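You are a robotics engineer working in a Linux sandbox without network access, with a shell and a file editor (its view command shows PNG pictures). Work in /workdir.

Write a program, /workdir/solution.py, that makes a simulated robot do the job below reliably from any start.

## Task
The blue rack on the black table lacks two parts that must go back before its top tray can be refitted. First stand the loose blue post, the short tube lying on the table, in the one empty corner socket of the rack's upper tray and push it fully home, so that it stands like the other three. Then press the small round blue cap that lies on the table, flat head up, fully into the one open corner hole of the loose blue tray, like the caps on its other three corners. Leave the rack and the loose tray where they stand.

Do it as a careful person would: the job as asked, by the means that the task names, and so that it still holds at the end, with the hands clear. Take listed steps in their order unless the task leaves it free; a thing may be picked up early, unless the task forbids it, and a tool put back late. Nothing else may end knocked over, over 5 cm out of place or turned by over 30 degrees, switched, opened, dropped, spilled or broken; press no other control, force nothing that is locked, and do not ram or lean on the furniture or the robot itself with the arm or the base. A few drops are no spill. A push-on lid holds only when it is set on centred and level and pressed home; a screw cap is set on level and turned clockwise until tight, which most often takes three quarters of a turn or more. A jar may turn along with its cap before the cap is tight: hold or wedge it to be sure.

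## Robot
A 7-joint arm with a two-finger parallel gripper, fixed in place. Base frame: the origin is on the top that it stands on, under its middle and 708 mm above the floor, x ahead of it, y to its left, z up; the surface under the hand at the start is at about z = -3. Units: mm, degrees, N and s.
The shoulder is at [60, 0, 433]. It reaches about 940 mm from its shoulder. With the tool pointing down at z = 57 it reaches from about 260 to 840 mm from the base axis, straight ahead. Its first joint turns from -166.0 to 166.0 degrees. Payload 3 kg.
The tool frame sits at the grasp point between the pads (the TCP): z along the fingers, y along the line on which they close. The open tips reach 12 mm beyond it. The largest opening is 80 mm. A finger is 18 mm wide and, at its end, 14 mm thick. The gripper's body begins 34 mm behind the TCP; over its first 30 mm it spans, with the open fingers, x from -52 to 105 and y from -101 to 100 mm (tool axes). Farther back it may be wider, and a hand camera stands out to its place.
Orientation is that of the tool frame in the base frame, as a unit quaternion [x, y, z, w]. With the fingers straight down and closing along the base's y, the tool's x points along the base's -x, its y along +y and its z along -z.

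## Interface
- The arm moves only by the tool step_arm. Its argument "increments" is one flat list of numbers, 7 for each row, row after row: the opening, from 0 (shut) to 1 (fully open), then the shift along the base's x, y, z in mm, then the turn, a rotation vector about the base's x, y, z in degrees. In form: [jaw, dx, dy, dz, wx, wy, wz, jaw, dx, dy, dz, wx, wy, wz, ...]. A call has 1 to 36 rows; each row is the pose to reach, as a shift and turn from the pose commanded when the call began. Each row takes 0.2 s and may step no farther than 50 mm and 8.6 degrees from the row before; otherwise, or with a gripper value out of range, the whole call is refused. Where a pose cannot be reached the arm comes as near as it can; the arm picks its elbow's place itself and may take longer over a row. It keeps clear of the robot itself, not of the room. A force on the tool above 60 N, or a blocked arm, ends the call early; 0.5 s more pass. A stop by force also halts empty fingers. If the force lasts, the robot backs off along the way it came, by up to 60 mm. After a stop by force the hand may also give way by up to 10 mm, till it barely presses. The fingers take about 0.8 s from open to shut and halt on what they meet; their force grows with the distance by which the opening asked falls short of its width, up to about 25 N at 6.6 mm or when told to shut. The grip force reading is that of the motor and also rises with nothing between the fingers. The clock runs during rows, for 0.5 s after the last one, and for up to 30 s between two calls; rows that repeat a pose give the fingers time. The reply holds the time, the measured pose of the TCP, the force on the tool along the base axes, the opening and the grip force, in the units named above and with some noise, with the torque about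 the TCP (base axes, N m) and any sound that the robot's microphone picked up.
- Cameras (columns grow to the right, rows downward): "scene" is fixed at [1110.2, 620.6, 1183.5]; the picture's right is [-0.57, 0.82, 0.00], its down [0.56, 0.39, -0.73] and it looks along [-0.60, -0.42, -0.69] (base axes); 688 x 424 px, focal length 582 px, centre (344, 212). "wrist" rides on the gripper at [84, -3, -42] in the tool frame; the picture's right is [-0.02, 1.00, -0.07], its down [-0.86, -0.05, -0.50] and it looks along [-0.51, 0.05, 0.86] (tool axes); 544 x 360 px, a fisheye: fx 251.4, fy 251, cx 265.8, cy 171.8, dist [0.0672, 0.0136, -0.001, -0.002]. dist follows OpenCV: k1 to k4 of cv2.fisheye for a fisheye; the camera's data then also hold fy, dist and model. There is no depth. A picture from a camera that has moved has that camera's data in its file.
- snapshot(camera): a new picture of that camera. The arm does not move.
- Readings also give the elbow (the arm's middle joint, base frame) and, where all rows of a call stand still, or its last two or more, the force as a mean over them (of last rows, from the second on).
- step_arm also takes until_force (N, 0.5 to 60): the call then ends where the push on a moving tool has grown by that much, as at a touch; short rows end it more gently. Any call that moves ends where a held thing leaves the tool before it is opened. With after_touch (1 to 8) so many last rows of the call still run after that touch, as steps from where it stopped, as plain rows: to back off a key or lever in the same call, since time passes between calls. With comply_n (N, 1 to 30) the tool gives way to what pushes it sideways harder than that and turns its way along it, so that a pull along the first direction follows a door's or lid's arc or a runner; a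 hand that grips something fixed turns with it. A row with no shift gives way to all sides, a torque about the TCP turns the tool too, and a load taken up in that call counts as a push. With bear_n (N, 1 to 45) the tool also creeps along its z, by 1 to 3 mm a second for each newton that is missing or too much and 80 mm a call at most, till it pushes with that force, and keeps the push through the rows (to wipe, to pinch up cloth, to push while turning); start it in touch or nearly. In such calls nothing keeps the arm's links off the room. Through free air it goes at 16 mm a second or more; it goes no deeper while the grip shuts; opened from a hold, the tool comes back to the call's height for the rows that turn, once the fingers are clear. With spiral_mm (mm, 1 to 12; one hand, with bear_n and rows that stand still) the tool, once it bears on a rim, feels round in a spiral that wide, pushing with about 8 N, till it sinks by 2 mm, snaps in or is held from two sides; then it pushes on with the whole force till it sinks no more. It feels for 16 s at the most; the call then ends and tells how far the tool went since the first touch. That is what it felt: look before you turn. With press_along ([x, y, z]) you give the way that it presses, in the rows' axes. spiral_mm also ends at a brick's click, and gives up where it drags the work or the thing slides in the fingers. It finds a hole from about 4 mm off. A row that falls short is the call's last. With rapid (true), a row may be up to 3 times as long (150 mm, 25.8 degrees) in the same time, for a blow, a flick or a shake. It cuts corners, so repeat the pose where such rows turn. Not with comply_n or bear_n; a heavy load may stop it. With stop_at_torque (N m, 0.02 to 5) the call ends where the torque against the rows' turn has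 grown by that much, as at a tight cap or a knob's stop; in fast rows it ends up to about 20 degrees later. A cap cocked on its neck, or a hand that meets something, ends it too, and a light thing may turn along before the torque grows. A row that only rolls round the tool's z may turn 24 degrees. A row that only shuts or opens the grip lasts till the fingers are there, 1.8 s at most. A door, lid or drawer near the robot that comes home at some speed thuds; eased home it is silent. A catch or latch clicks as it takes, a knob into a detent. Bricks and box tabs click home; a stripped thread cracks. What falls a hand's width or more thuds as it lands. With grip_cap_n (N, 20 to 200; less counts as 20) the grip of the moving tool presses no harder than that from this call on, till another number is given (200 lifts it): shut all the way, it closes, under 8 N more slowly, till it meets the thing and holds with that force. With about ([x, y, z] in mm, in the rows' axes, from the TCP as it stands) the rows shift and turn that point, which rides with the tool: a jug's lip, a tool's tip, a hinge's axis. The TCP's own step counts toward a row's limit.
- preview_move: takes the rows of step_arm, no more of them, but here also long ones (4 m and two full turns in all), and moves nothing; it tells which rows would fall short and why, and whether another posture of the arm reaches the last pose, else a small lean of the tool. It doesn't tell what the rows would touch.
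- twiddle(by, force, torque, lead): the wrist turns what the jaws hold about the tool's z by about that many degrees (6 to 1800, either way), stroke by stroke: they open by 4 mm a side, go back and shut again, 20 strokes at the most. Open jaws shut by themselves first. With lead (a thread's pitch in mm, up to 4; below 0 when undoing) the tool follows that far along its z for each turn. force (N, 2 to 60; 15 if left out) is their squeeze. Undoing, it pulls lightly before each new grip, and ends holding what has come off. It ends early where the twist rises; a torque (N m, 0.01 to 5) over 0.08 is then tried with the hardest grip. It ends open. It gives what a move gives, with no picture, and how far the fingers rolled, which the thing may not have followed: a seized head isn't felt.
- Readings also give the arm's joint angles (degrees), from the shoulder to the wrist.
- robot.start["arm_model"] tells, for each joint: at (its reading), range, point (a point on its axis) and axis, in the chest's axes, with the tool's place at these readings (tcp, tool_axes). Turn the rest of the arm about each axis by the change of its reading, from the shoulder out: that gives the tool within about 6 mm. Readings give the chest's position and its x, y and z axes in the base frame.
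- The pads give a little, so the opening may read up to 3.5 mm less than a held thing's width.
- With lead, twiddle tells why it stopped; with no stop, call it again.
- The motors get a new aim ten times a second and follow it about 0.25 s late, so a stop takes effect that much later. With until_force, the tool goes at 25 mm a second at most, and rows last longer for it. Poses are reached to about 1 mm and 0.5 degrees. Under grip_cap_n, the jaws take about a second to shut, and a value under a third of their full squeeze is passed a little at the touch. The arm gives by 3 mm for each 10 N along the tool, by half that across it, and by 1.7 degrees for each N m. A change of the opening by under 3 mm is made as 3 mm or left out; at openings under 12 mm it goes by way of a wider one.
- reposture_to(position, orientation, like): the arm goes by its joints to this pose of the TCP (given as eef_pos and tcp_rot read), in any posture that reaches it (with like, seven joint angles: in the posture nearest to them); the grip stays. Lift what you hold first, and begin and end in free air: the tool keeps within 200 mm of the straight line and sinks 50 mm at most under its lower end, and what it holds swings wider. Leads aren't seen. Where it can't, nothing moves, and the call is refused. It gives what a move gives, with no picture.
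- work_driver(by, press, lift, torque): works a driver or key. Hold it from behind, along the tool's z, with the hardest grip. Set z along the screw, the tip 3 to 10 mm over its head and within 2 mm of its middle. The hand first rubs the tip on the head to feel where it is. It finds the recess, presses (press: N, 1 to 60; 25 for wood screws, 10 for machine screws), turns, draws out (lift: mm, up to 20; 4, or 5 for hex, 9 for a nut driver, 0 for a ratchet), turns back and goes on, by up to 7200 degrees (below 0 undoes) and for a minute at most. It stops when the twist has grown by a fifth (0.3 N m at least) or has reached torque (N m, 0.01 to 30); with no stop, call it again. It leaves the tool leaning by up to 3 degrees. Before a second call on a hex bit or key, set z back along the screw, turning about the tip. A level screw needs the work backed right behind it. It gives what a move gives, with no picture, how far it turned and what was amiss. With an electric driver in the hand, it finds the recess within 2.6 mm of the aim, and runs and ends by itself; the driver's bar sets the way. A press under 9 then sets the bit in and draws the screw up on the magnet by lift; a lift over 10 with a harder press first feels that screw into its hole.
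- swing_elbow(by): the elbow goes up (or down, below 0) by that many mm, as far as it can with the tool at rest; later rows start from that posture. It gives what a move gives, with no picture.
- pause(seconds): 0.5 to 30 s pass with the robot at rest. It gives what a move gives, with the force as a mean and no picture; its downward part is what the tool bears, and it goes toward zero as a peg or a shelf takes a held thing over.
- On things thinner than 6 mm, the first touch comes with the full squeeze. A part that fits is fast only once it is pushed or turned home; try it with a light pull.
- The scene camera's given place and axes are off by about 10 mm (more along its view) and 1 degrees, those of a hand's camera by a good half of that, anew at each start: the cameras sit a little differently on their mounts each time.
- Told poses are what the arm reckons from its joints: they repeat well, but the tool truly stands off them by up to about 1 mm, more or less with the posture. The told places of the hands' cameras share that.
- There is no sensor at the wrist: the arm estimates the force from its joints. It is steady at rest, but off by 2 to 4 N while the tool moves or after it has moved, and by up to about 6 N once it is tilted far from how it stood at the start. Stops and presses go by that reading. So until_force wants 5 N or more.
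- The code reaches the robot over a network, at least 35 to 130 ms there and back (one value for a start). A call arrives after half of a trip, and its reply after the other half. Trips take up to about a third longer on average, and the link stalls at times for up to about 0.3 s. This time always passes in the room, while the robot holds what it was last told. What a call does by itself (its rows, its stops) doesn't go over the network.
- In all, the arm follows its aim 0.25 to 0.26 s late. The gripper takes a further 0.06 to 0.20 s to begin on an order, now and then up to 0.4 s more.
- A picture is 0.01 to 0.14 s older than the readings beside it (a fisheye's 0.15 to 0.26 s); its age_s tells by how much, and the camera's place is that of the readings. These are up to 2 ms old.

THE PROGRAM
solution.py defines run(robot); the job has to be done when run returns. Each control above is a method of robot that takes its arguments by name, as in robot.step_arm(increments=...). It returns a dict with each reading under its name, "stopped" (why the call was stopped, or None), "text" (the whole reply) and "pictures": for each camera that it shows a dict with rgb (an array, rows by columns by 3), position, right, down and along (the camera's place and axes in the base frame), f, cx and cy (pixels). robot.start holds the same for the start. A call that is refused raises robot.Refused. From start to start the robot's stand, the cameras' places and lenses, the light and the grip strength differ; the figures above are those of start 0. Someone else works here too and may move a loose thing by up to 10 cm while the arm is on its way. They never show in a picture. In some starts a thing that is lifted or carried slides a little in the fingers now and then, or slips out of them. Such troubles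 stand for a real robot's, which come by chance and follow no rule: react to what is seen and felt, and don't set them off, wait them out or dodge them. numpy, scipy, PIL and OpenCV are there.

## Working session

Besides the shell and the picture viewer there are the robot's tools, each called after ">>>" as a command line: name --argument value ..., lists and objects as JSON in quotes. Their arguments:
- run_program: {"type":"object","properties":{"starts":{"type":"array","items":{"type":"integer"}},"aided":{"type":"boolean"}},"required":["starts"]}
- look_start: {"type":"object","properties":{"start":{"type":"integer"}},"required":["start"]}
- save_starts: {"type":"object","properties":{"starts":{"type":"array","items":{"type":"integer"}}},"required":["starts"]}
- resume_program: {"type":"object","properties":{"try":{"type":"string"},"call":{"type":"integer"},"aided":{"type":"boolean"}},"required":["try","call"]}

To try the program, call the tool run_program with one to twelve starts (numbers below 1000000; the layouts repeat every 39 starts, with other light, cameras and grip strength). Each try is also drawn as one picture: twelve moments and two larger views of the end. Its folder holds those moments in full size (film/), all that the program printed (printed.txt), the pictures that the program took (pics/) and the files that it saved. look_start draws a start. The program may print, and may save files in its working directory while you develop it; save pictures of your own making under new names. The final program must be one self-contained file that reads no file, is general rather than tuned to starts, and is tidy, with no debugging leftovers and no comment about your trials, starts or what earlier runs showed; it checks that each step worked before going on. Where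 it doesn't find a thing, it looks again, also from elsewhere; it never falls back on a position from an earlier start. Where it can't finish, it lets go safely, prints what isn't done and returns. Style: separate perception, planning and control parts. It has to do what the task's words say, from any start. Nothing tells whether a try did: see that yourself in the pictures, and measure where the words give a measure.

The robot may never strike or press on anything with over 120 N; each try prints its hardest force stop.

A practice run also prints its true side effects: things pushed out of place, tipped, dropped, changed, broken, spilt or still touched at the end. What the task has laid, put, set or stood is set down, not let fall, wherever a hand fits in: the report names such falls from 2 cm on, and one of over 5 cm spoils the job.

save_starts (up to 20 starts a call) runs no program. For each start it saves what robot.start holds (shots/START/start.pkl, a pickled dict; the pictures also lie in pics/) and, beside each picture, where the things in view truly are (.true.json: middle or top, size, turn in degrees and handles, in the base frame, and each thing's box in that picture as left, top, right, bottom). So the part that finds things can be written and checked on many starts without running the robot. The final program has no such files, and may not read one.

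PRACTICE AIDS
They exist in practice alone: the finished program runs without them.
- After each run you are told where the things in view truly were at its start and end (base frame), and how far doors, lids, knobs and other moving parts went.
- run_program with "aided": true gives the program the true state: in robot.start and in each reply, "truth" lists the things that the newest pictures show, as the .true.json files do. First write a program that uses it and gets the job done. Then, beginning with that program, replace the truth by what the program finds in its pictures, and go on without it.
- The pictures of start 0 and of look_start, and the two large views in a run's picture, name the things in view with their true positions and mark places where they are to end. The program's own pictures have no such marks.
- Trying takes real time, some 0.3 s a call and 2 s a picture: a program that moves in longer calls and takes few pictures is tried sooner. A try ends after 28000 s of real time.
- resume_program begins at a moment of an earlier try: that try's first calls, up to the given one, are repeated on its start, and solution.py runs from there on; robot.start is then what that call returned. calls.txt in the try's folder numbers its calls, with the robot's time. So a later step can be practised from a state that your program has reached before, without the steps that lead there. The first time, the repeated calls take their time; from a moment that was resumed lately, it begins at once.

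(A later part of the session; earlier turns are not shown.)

>>> run_program --starts '[201,515,2718,8191,12345,31416,65537,99991,250007,500009,765432,999983]'

```text
start 201: the program ran to its end; ended at 152 s after 94 calls; force stops 0; side effects: none; picture: runs/036_start201/film.png
truly, at the start (base frame, mm): blue middle tray middle [531.0, -214.0, 202.0], turned -148.0 degrees; blue top tray middle [292.0, 365.0, 34.0], turned -139.0 degrees; blue corner cap middle [464.0, 317.0, 66.0], turned -139.0 degrees; blue corner cap middle [482.0, 147.0, 4.0], turned -139.0 degrees; blue post middle [368.0, -138.0, 286.0], turned -148.0 degrees; blue post middle [535.0, -35.0, 118.0], turned -148.0 degrees; blue post middle [370.0, 93.0, 9.0], turned -139.0 degrees
truly, at the end (base frame, mm): blue middle tray middle [531.0, -214.0, 202.0], turned -148.0 degrees; blue top tray middle [291.0, 365.0, 34.0], turned -139.0 degrees; blue corner cap middle [315.0, 188.0, 66.0], turned 169.0 degrees; blue corner cap middle [463.0, 316.0, 66.0], turned -139.0 degrees; blue post middle [536.0, -34.0, 286.0], turned 25.0 degrees; blue post middle [369.0, -137.0, 286.0], turned -148.0 degrees; blue post middle [536.0, -35.0, 118.0], turned -148.0 degrees; blue corner cap middle [119.0, 414.0, 66.0], turned -139.0 degrees; blue post middle [369.0, -138.0, 118.0], turned -148.0 degrees; blue corner cap middle [267.0, 543.0, 66.0], turned -139.0 degrees; short black post middle [304.0, -226.0, 171.0], turned -135.0 degrees; rubber mallet middle [-16.0, 535.0, 27.0], turned -49.0 degrees
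The post and the cap are home.

start 515: the program ran to its end; ended at 153 s after 97 calls; force stops 0; side effects: none; picture: runs/036_start515/film.png
truly, at the start (base frame, mm): blue middle tray middle [507.0, -163.0, 198.0], turned -147.0 degrees; blue top tray middle [259.0, 412.0, 30.0], turned -138.0 degrees; blue post middle [343.0, -90.0, 282.0], turned -147.0 degrees; long black post middle [280.0, -179.0, 484.0], turned -134.0 degrees; blue post middle [508.0, 16.0, 114.0], turned -147.0 degrees; blue post middle [343.0, -90.0, 114.0], turned -147.0 degrees; short black post middle [280.0, -179.0, 167.0], turned -134.0 degrees; blue post middle [341.0, 141.0, 4.0], turned -138.0 degrees; blue corner cap middle [453.0, 197.0, 0.0], turned -138.0 degrees; blue corner cap middle [432.0, 366.0, 62.0], turned -138.0 degrees
truly, at the end (base frame, mm): blue middle tray middle [507.0, -163.0, 198.0], turned -147.0 degrees; blue top tray middle [258.0, 411.0, 30.0], turned -138.0 degrees; blue corner cap middle [285.0, 234.0, 62.0], turned 141.0 degrees; blue corner cap middle [431.0, 365.0, 62.0], turned -138.0 degrees; blue post middle [508.0, 17.0, 281.0], turned -58.0 degrees; blue post middle [344.0, -90.0, 282.0], turned -147.0 degrees; blue post middle [508.0, 16.0, 114.0], turned -147.0 degrees; blue corner cap middle [85.0, 457.0, 62.0], turned -138.0 degrees; blue post middle [344.0, -90.0, 114.0], turned -147.0 degrees; blue corner cap middle [231.0, 588.0, 62.0], turned -138.0 degrees; short black post middle [280.0, -179.0, 167.0], turned -134.0 degrees
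The post and the cap are home.

start 2718: the program ran to its end; ended at 149 s after 94 calls; force stops 0; side effects: none; picture: runs/036_start2718/film.png
truly, at the start (base frame, mm): blue middle tray middle [522.0, -155.0, 200.0], turned -143.0 degrees; blue top tray middle [233.0, 401.0, 32.0], turned -134.0 degrees; blue corner cap middle [57.0, 435.0, 65.0], turned -134.0 degrees; blue corner cap middle [409.0, 367.0, 65.0], turned -134.0 degrees; blue corner cap middle [194.0, 576.0, 65.0], turned -134.0 degrees; lid middle [-117.0, 345.0, 55.0], turned -146.0 degrees
truly, at the end (base frame, mm): blue middle tray middle [522.0, -155.0, 200.0], turned -143.0 degrees; blue top tray middle [234.0, 401.0, 32.0], turned -134.0 degrees; blue corner cap middle [273.0, 226.0, 65.0], turned 146.0 degrees; blue corner cap middle [410.0, 367.0, 65.0], turned -134.0 degrees; blue post middle [511.0, 23.0, 284.0], turned -54.0 degrees; blue post middle [354.0, -94.0, 284.0], turned -143.0 degrees; blue post middle [511.0, 23.0, 116.0], turned -143.0 degrees; blue corner cap middle [58.0, 435.0, 65.0], turned -134.0 degrees; blue post middle [354.0, -94.0, 116.0], turned -143.0 degrees; blue corner cap middle [194.0, 575.0, 65.0], turned -134.0 degrees; short black post middle [297.0, -188.0, 169.0], turned -130.0 degrees; lid middle [-117.0, 345.0, 55.0], turned -146.0 degrees
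The post and the cap are home.

start 8191: the program ran to its end; ended at 165 s after 102 calls; force stops 0; side effects: none; picture: runs/036_start8191/film.png
truly, at the start (base frame, mm): blue middle tray middle [221.0, -527.0, 200.0], turned 172.0 degrees; blue top tray middle [411.0, 70.0, 32.0], turned -179.0 degrees; blue post middle [146.0, -365.0, 284.0], turned 172.0 degrees; long black post middle [40.0, -390.0, 486.0], turned -175.0 degrees; blue post middle [340.0, -392.0, 116.0], turned 172.0 degrees; blue post middle [297.0, -689.0, 284.0], turned 172.0 degrees; blue post middle [103.0, -662.0, 284.0], turned 172.0 degrees; long black post middle [63.0, -686.0, 486.0], turned -175.0 degrees; short black post middle [40.0, -390.0, 169.0], turned -175.0 degrees; black middle tray middle [-25.0, -544.0, 310.0], turned -175.0 degrees; long black post middle [-114.0, -403.0, 486.0], turned -175.0 degrees; blue bottom tray middle [221.0, -527.0, 32.0], turned 172.0 degrees; blue post middle [297.0, -689.0, 116.0], turned 172.0 degrees
truly, at the end (base frame, mm): blue middle tray middle [222.0, -527.0, 200.0], turned 172.0 degrees; blue top tray middle [411.0, 70.0, 32.0], turned -179.0 degrees; blue corner cap middle [315.0, -81.0, 64.0], turned 7.0 degrees; blue corner cap middle [511.0, -78.0, 64.0], turned -179.0 degrees; blue post middle [341.0, -393.0, 284.0], turned -5.0 degrees; blue post middle [147.0, -365.0, 284.0], turned 172.0 degrees; blue post middle [341.0, -393.0, 116.0], turned 172.0 degrees; blue corner cap middle [311.0, 219.0, 64.0], turned -179.0 degrees; blue post middle [147.0, -365.0, 116.0], turned 172.0 degrees; blue corner cap middle [507.0, 222.0, 64.0], turned -179.0 degrees; short black post middle [40.0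, -390.0, 169.0], turned -175.0 degrees
The post and the cap are home.

start 12345: the program ran to its end; ended at 158 s after 97 calls; force stops 0; side effects: none; picture: runs/036_start12345/film.png
truly, at the start (base frame, mm): blue middle tray middle [548.0, -290.0, 194.0], turned -148.0 degrees; blue top tray middle [309.0, 290.0, 26.0], turned -139.0 degrees; long black post middle [321.0, -302.0, 480.0], turned -135.0 degrees; blue post middle [385.0, -214.0, 278.0], turned -148.0 degrees; long black post middle [211.0, -410.0, 480.0], turned -135.0 degrees; short black post middle [321.0, -302.0, 163.0], turned -135.0 degrees; black middle tray middle [370.0, -461.0, 304.0], turned -135.0 degrees; short black post middle [211.0, -410.0, 163.0], turned -135.0 degrees; blue post middle [385.0, -214.0, 110.0], turned -148.0 degrees; blue post middle [543.0, -469.0, 278.0], turned -148.0 degrees; long black post middle [528.0, -513.0, 480.0], turned -135.0 degrees; blue post middle [552.0, -111.0, 110.0], turned -148.0 degrees; long black post middle [418.0, -621.0, 480.0], turned -135.0 degrees
truly, at the end (base frame, mm): blue middle tray middle [548.0, -290.0, 194.0], turned -148.0 degrees; blue top tray middle [309.0, 290.0, 26.0], turned -139.0 degrees; blue corner cap middle [333.0, 112.0, 58.0], turned 150.0 degrees; blue corner cap middle [481.0, 241.0, 59.0], turned -139.0 degrees; blue post middle [553.0, -110.0, 278.0], turned 32.0 degrees; blue post middle [386.0, -213.0, 278.0], turned -148.0 degrees; blue post middle [553.0, -110.0, 110.0], turned -148.0 degrees; blue corner cap middle [137.0, 339.0, 59.0], turned -139.0 degrees; blue post middle [386.0, -213.0, 110.0], turned -148.0 degrees; blue corner cap middle [285.0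, 468.0, 59.0], turned -139.0 degrees; short black post middle [321.0, -302.0, 163.0], turned -135.0 degrees
The post and the cap are home.

start 31416: the program ran to its end; ended at 156 s after 97 calls; force stops 0; side effects: none; picture: runs/036_start31416/film.png
truly, at the start (base frame, mm): blue middle tray middle [547.0, -290.0, 194.0], turned -148.0 degrees; blue top tray middle [309.0, 290.0, 26.0], turned -139.0 degrees; blue post middle [385.0, -214.0, 278.0], turned -148.0 degrees; long black post middle [320.0, -302.0, 480.0], turned -135.0 degrees; black middle tray middle [369.0, -462.0, 304.0], turned -135.0 degrees; short black post middle [320.0, -302.0, 163.0], turned -135.0 degrees; blue post middle [385.0, -214.0, 110.0], turned -148.0 degrees; blue post middle [543.0, -469.0, 278.0], turned -148.0 degrees; long black post middle [211.0, -410.0, 480.0], turned -135.0 degrees; long black post middle [528.0, -513.0, 480.0], turned -135.0 degrees; short black post middle [211.0, -410.0, 163.0], turned -135.0 degrees; blue post middle [710.0, -366.0, 278.0], turned -148.0 degrees; short black post middle [528.0, -513.0, 163.0], turned -135.0 degrees; blue post middle [543.0, -469.0, 110.0], turned -148.0 degrees; black top tray middle [369.0, -462.0, 656.0], turned -135.0 degrees; blue bottom tray middle [547.0, -290.0, 26.0], turned -148.0 degrees
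truly, at the end (base frame, mm): blue middle tray middle [548.0, -290.0, 194.0], turned -148.0 degrees; blue top tray middle [309.0, 289.0, 26.0], turned -139.0 degrees; blue corner cap middle [333.0, 112.0, 58.0], turned 145.0 degrees; blue corner cap middle [481.0, 240.0, 59.0], turned -139.0 degrees; blue post middle [553.0, -111.0, 278.0], turned 32.0 degrees; blue post middle [386.0, -213.0, 278.0], turned -148.0 degrees; blue post middle [553.0, -111.0, 110.0], turned -149.0 degrees; blue corner cap middle [137.0, 339.0, 59.0], turned -139.0 degrees; blue post middle [386.0, -213.0, 110.0], turned -148.0 degrees; short black post middle [320.0, -302.0, 163.0], turned -135.0 degrees
The post and the cap are home.

start 65537: the program ran to its end; ended at 145 s after 93 calls; force stops 0; side effects: none; picture: runs/036_start65537/film.png
truly, at the start (base frame, mm): blue middle tray middle [605.0, -190.0, 199.0], turned -144.0 degrees; blue top tray middle [329.0, 373.0, 31.0], turned -135.0 degrees; long black post middle [379.0, -217.0, 485.0], turned -132.0 degrees; blue post middle [438.0, -125.0, 283.0], turned -144.0 degrees; long black post middle [277.0, -332.0, 485.0], turned -132.0 degrees; short black post middle [379.0, -217.0, 168.0], turned -132.0 degrees; black middle tray middle [438.0, -373.0, 309.0], turned -132.0 degrees; short black post middle [277.0, -332.0, 168.0], turned -132.0 degrees; blue post middle [438.0, -125.0, 115.0], turned -144.0 degrees; black top tray middle [438.0, -373.0, 661.0], turned -132.0 degrees; blue post middle [612.0, -369.0, 283.0], turned -144.0 degrees; long black post middle [600.0, -414.0, 485.0], turned -132.0 degrees; long black post middle [498.0, -529.0, 485.0], turned -132.0 degrees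; blue post middle [597.0, -11.0, 115.0], turned -144.0 degrees
truly, at the end (base frame, mm): blue middle tray middle [605.0, -190.0, 199.0], turned -144.0 degrees; blue top tray middle [329.0, 372.0, 31.0], turned -135.0 degrees; blue corner cap middle [364.0, 197.0, 63.0], turned 175.0 degrees; blue corner cap middle [504.0, 334.0, 63.0], turned -135.0 degrees; blue post middle [598.0, -11.0, 283.0], turned -55.0 degrees; blue post middle [438.0, -125.0, 283.0], turned -144.0 degrees; blue post middle [598.0, -11.0, 115.0], turned -144.0 degrees; blue corner cap middle [154.0, 410.0, 63.0], turned -135.0 degrees; blue post middle [438.0, -125.0, 115.0], turned -144.0 degrees; blue corner cap middle [293.0, 548.0, 63.0], turned -135.0 degrees; short black post middle [379.0, -218.0, 168.0], turned -132.0 degrees
The post and the cap are home.

start 99991: the program ran to its end; ended at 163 s after 107 calls; force stops 0; side effects: none; picture: runs/036_start99991/film.png
truly, at the start (base frame, mm): blue middle tray middle [513.0, -239.0, 201.0], turned -146.0 degrees; blue top tray middle [258.0, 333.0, 33.0], turned -137.0 degrees; blue post middle [349.0, -168.0, 285.0], turned -146.0 degrees; long black post middle [287.0, -258.0, 487.0], turned -134.0 degrees; blue post middle [349.0, -168.0, 117.0], turned -146.0 degrees; blue post middle [512.0, -60.0, 117.0], turned -146.0 degrees; short black post middle [287.0, -258.0, 170.0], turned -134.0 degrees; long black post middle [181.0, -370.0, 487.0], turned -134.0 degrees; black middle tray middle [341.0, -416.0, 311.0], turned -134.0 degrees; black top tray middle [341.0, -416.0, 663.0], turned -134.0 degrees; long black post middle [501.0, -463.0, 487.0], turned -134.0 degrees; blue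 post middle [515.0, -418.0, 285.0], turned -146.0 degrees; blue post middle [678.0, -310.0, 285.0], turned -146.0 degrees
truly, at the end (base frame, mm): blue middle tray middle [514.0, -240.0, 201.0], turned -147.0 degrees; blue top tray middle [257.0, 333.0, 33.0], turned -137.0 degrees; blue corner cap middle [287.0, 156.0, 65.0], turned 172.0 degrees; blue corner cap middle [431.0, 289.0, 65.0], turned -137.0 degrees; blue post middle [514.0, -60.0, 285.0], turned 30.0 degrees; blue post middle [350.0, -168.0, 285.0], turned -147.0 degrees; blue post middle [514.0, -60.0, 117.0], turned -147.0 degrees; blue corner cap middle [83.0, 377.0, 65.0], turned -137.0 degrees; blue post middle [350.0, -168.0, 117.0], turned -147.0 degrees; blue corner cap middle [228.0, 509.0, 65.0], turned -137.0 degrees; short black post middle [287.0, -258.0, 170.0], turned -134.0 degrees
The post and the cap are home.

start 250007: the program ran to its end; ended at 150 s after 93 calls; force stops 0; side effects: none; picture: runs/036_start250007/film.png
truly, at the start (base frame, mm): blue middle tray middle [605.0, -191.0, 199.0], turned -144.0 degrees; blue top tray middle [329.0, 372.0, 31.0], turned -135.0 degrees; blue post middle [438.0, -125.0, 283.0], turned -144.0 degrees; blue corner cap middle [505.0, 335.0, 63.0], turned -135.0 degrees; blue post middle [425.0, 105.0, 6.0], turned -135.0 degrees; blue post middle [597.0, -12.0, 115.0], turned -144.0 degrees; long black post middle [379.0, -217.0, 485.0], turned -132.0 degrees; blue post middle [438.0, -125.0, 115.0], turned -144.0 degrees; blue corner cap middle [533.0, 166.0, 1.0], turned -135.0 degrees; short black post middle [379.0, -217.0, 168.0], turned -132.0 degrees
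truly, at the end (base frame, mm): blue middle tray middle [605.0, -190.0, 199.0], turned -144.0 degrees; blue top tray middle [329.0, 372.0, 31.0], turned -136.0 degrees; blue corner cap middle [364.0, 196.0, 63.0], turned 174.0 degrees; blue corner cap middle [504.0, 333.0, 63.0], turned -136.0 degrees; blue post middle [598.0, -11.0, 283.0], turned 38.0 degrees; blue post middle [438.0, -125.0, 283.0], turned -144.0 degrees; blue post middle [597.0, -12.0, 115.0], turned -145.0 degrees; blue post middle [438.0, -125.0, 115.0], turned -144.0 degrees; blue corner cap middle [294.0, 547.0, 63.0], turned -136.0 degrees; short black post middle [379.0, -217.0, 168.0], turned -132.0 degrees
The post and the cap are home.

start 500009: the program ran to its end; ended at 144 s after 91 calls; force stops 0; side effects: none; picture: runs/036_start500009/film.png
truly, at the start (base frame, mm): blue middle tray middle [510.0, -57.0, 200.0], turned -138.0 degrees; blue top tray middle [172.0, 471.0, 32.0], turned -129.0 degrees; blue corner cap middle [350.0, 453.0, 64.0], turned -129.0 degrees; blue corner cap middle [-6.0, 488.0, 64.0], turned -129.0 degrees; blue corner cap middle [116.0, 641.0, 64.0], turned -129.0 degrees; blue post middle [297.0, 216.0, 6.0], turned -129.0 degrees
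truly, at the end (base frame, mm): blue middle tray middle [511.0, -56.0, 200.0], turned -138.0 degrees; blue top tray middle [172.0, 470.0, 32.0], turned -129.0 degrees; blue corner cap middle [227.0, 299.0, 64.0], turned 38.0 degrees; blue corner cap middle [350.0, 452.0, 64.0], turned -129.0 degrees; blue post middle [484.0, 121.0, 283.0], turned -36.0 degrees; blue post middle [338.0, -10.0, 284.0], turned -138.0 degrees; blue post middle [484.0, 121.0, 116.0], turned -138.0 degrees; blue corner cap middle [-6.0, 488.0, 64.0], turned -129.0 degrees; blue post middle [338.0, -10.0, 116.0], turned -138.0 degrees; blue corner cap middle [117.0, 640.0, 64.0], turned -129.0 degrees; short black post middle [289.0, -110.0, 168.0], turned -125.0 degrees; lid middle [-175.0, 379.0, 54.0], turned -131.0 degrees
The post and the cap are home.

start 765432: the program ran to its end; ended at 148 s after 96 calls; force stops 0; side effects: none; picture: runs/036_start765432/film.png
truly, at the start (base frame, mm): blue middle tray middle [419.0, -204.0, 199.0], turned -148.0 degrees; blue top tray middle [182.0, 376.0, 31.0], turned -139.0 degrees; long black post middle [192.0, -216.0, 485.0], turned -136.0 degrees; blue post middle [257.0, -128.0, 283.0], turned -148.0 degrees; long black post middle [399.0, -427.0, 485.0], turned -136.0 degrees; blue post middle [414.0, -383.0, 283.0], turned -148.0 degrees; black middle tray middle [240.0, -375.0, 309.0], turned -136.0 degrees; blue post middle [581.0, -280.0, 283.0], turned -148.0 degrees; long black post middle [82.0, -324.0, 485.0], turned -136.0 degrees; short black post middle [192.0, -216.0, 168.0], turned -136.0 degrees; long black post middle [289.0, -535.0, 485.0], turned -136.0 degrees; blue post middle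 [257.0, -128.0, 115.0], turned -148.0 degrees; short black post middle [399.0, -427.0, 168.0], turned -136.0 degrees; blue post middle [423.0, -25.0, 115.0], turned -148.0 degrees; blue post middle [414.0, -383.0, 115.0], turned -148.0 degrees; blue post middle [581.0, -280.0, 115.0], turned -148.0 degrees
truly, at the end (base frame, mm): blue middle tray middle [419.0, -204.0, 199.0], turned -148.0 degrees; blue top tray middle [182.0, 376.0, 31.0], turned -139.0 degrees; blue corner cap middle [206.0, 199.0, 64.0], turned 91.0 degrees; blue corner cap middle [354.0, 327.0, 64.0], turned -139.0 degrees; blue post middle [424.0, -25.0, 283.0], turned 14.0 degrees; blue post middle [257.0, -127.0, 283.0], turned -148.0 degrees; blue post middle [424.0, -25.0, 115.0], turned -148.0 degrees; blue corner cap middle [9.0, 426.0, 64.0], turned -139.0 degrees; blue post middle [257.0, -128.0, 115.0], turned -148.0 degrees; blue corner cap middle [158.0, 554.0, 64.0], turned -139.0 degrees; short black post middle [192.0, -216.0, 168.0], turned -136.0 degrees
The post and the cap are home.

start 999983: the program ran to its end; ended at 153 s after 95 calls; force stops 0; side effects: none; picture: runs/036_start999983/film.png
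truly, at the start (base frame, mm): blue middle tray middle [500.0, -185.0, 197.0], turned -147.0 degrees; blue top tray middle [250.0, 390.0, 29.0], turned -138.0 degrees; blue corner cap middle [77.0, 436.0, 61.0], turned -138.0 degrees; blue corner cap middle [222.0, 567.0, 61.0], turned -138.0 degrees; blue corner cap middle [423.0, 345.0, 61.0], turned -138.0 degrees; rubber mallet middle [-60.0, 555.0, 21.0], turned -48.0 degrees
truly, at the end (base frame, mm): blue middle tray middle [500.0, -184.0, 197.0], turned -147.0 degrees; blue top tray middle [250.0, 389.0, 29.0], turned -138.0 degrees; blue corner cap middle [277.0, 212.0, 61.0], turned 141.0 degrees; blue corner cap middle [423.0, 343.0, 61.0], turned -138.0 degrees; blue post middle [502.0, -5.0, 281.0], turned 37.0 degrees; blue post middle [337.0, -111.0, 281.0], turned -147.0 degrees; blue post middle [502.0, -5.0, 113.0], turned -147.0 degrees; blue post middle [337.0, -111.0, 113.0], turned -147.0 degrees; blue corner cap middle [222.0, 566.0, 61.0], turned -138.0 degrees; short black post middle [273.0, -201.0, 166.0], turned -134.0 degrees
The post and the cap are home.
```

View /workdir/runs/036_start8191/film.png

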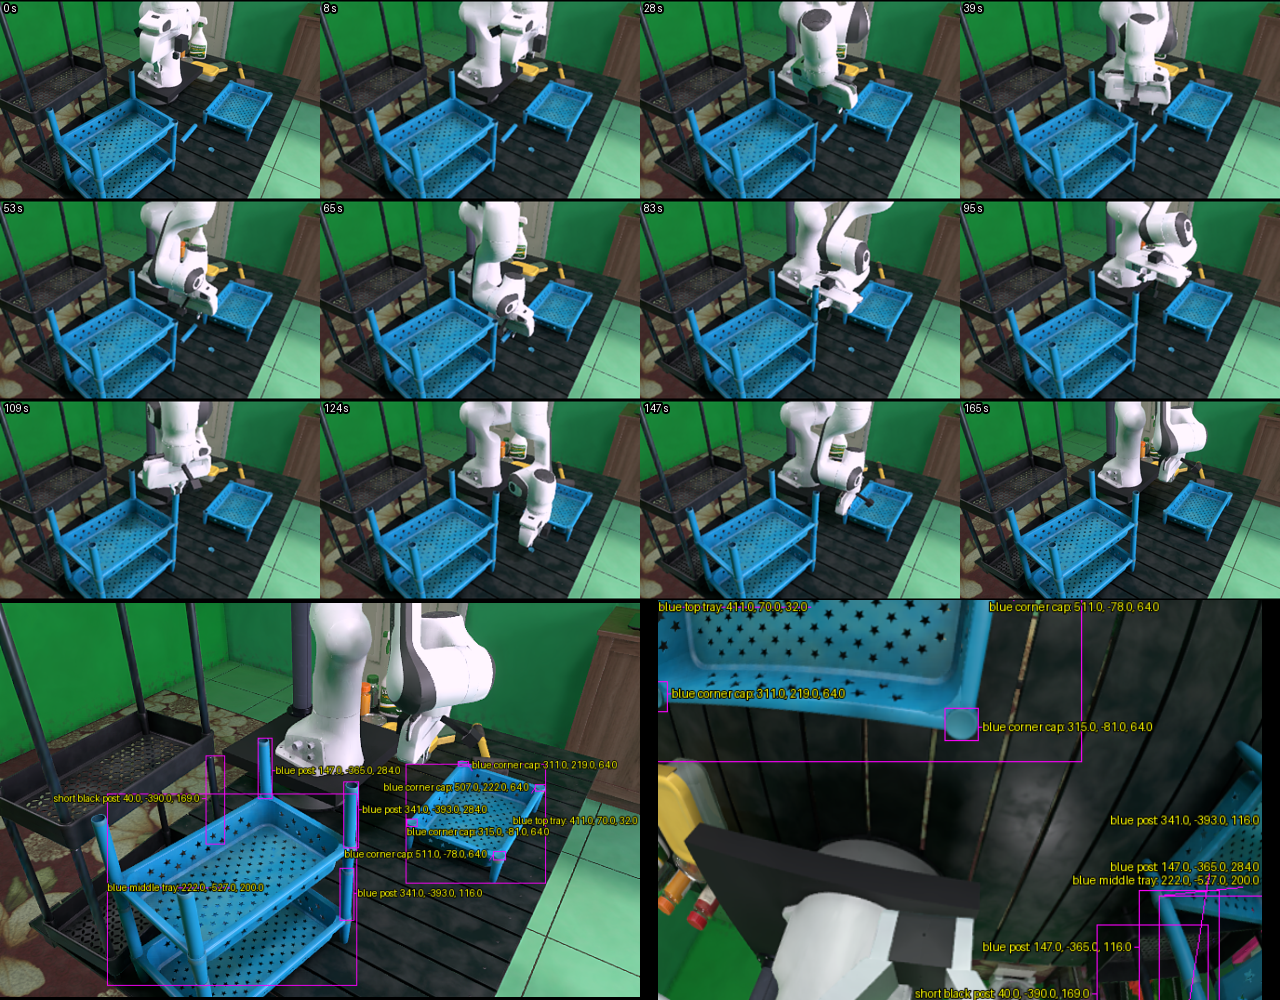

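```bash
cd /workdir && md5sum solution.py runs/034_start136/solution.py runs/036_start999983/solution.py; grep -nE "open\(|pickle|truth|np\.load|imread|imwrite|note\(" solution.py; cat runs/03[456]_start*/printed.txt | sort | uniq -c
```

```text
f45d6120189966a979d825ce32903641  solution.py
f45d6120189966a979d825ce32903641  runs/034_start136/solution.py
f45d6120189966a979d825ce32903641  runs/036_start999983/solution.py
     36 The post and the cap are home.
```

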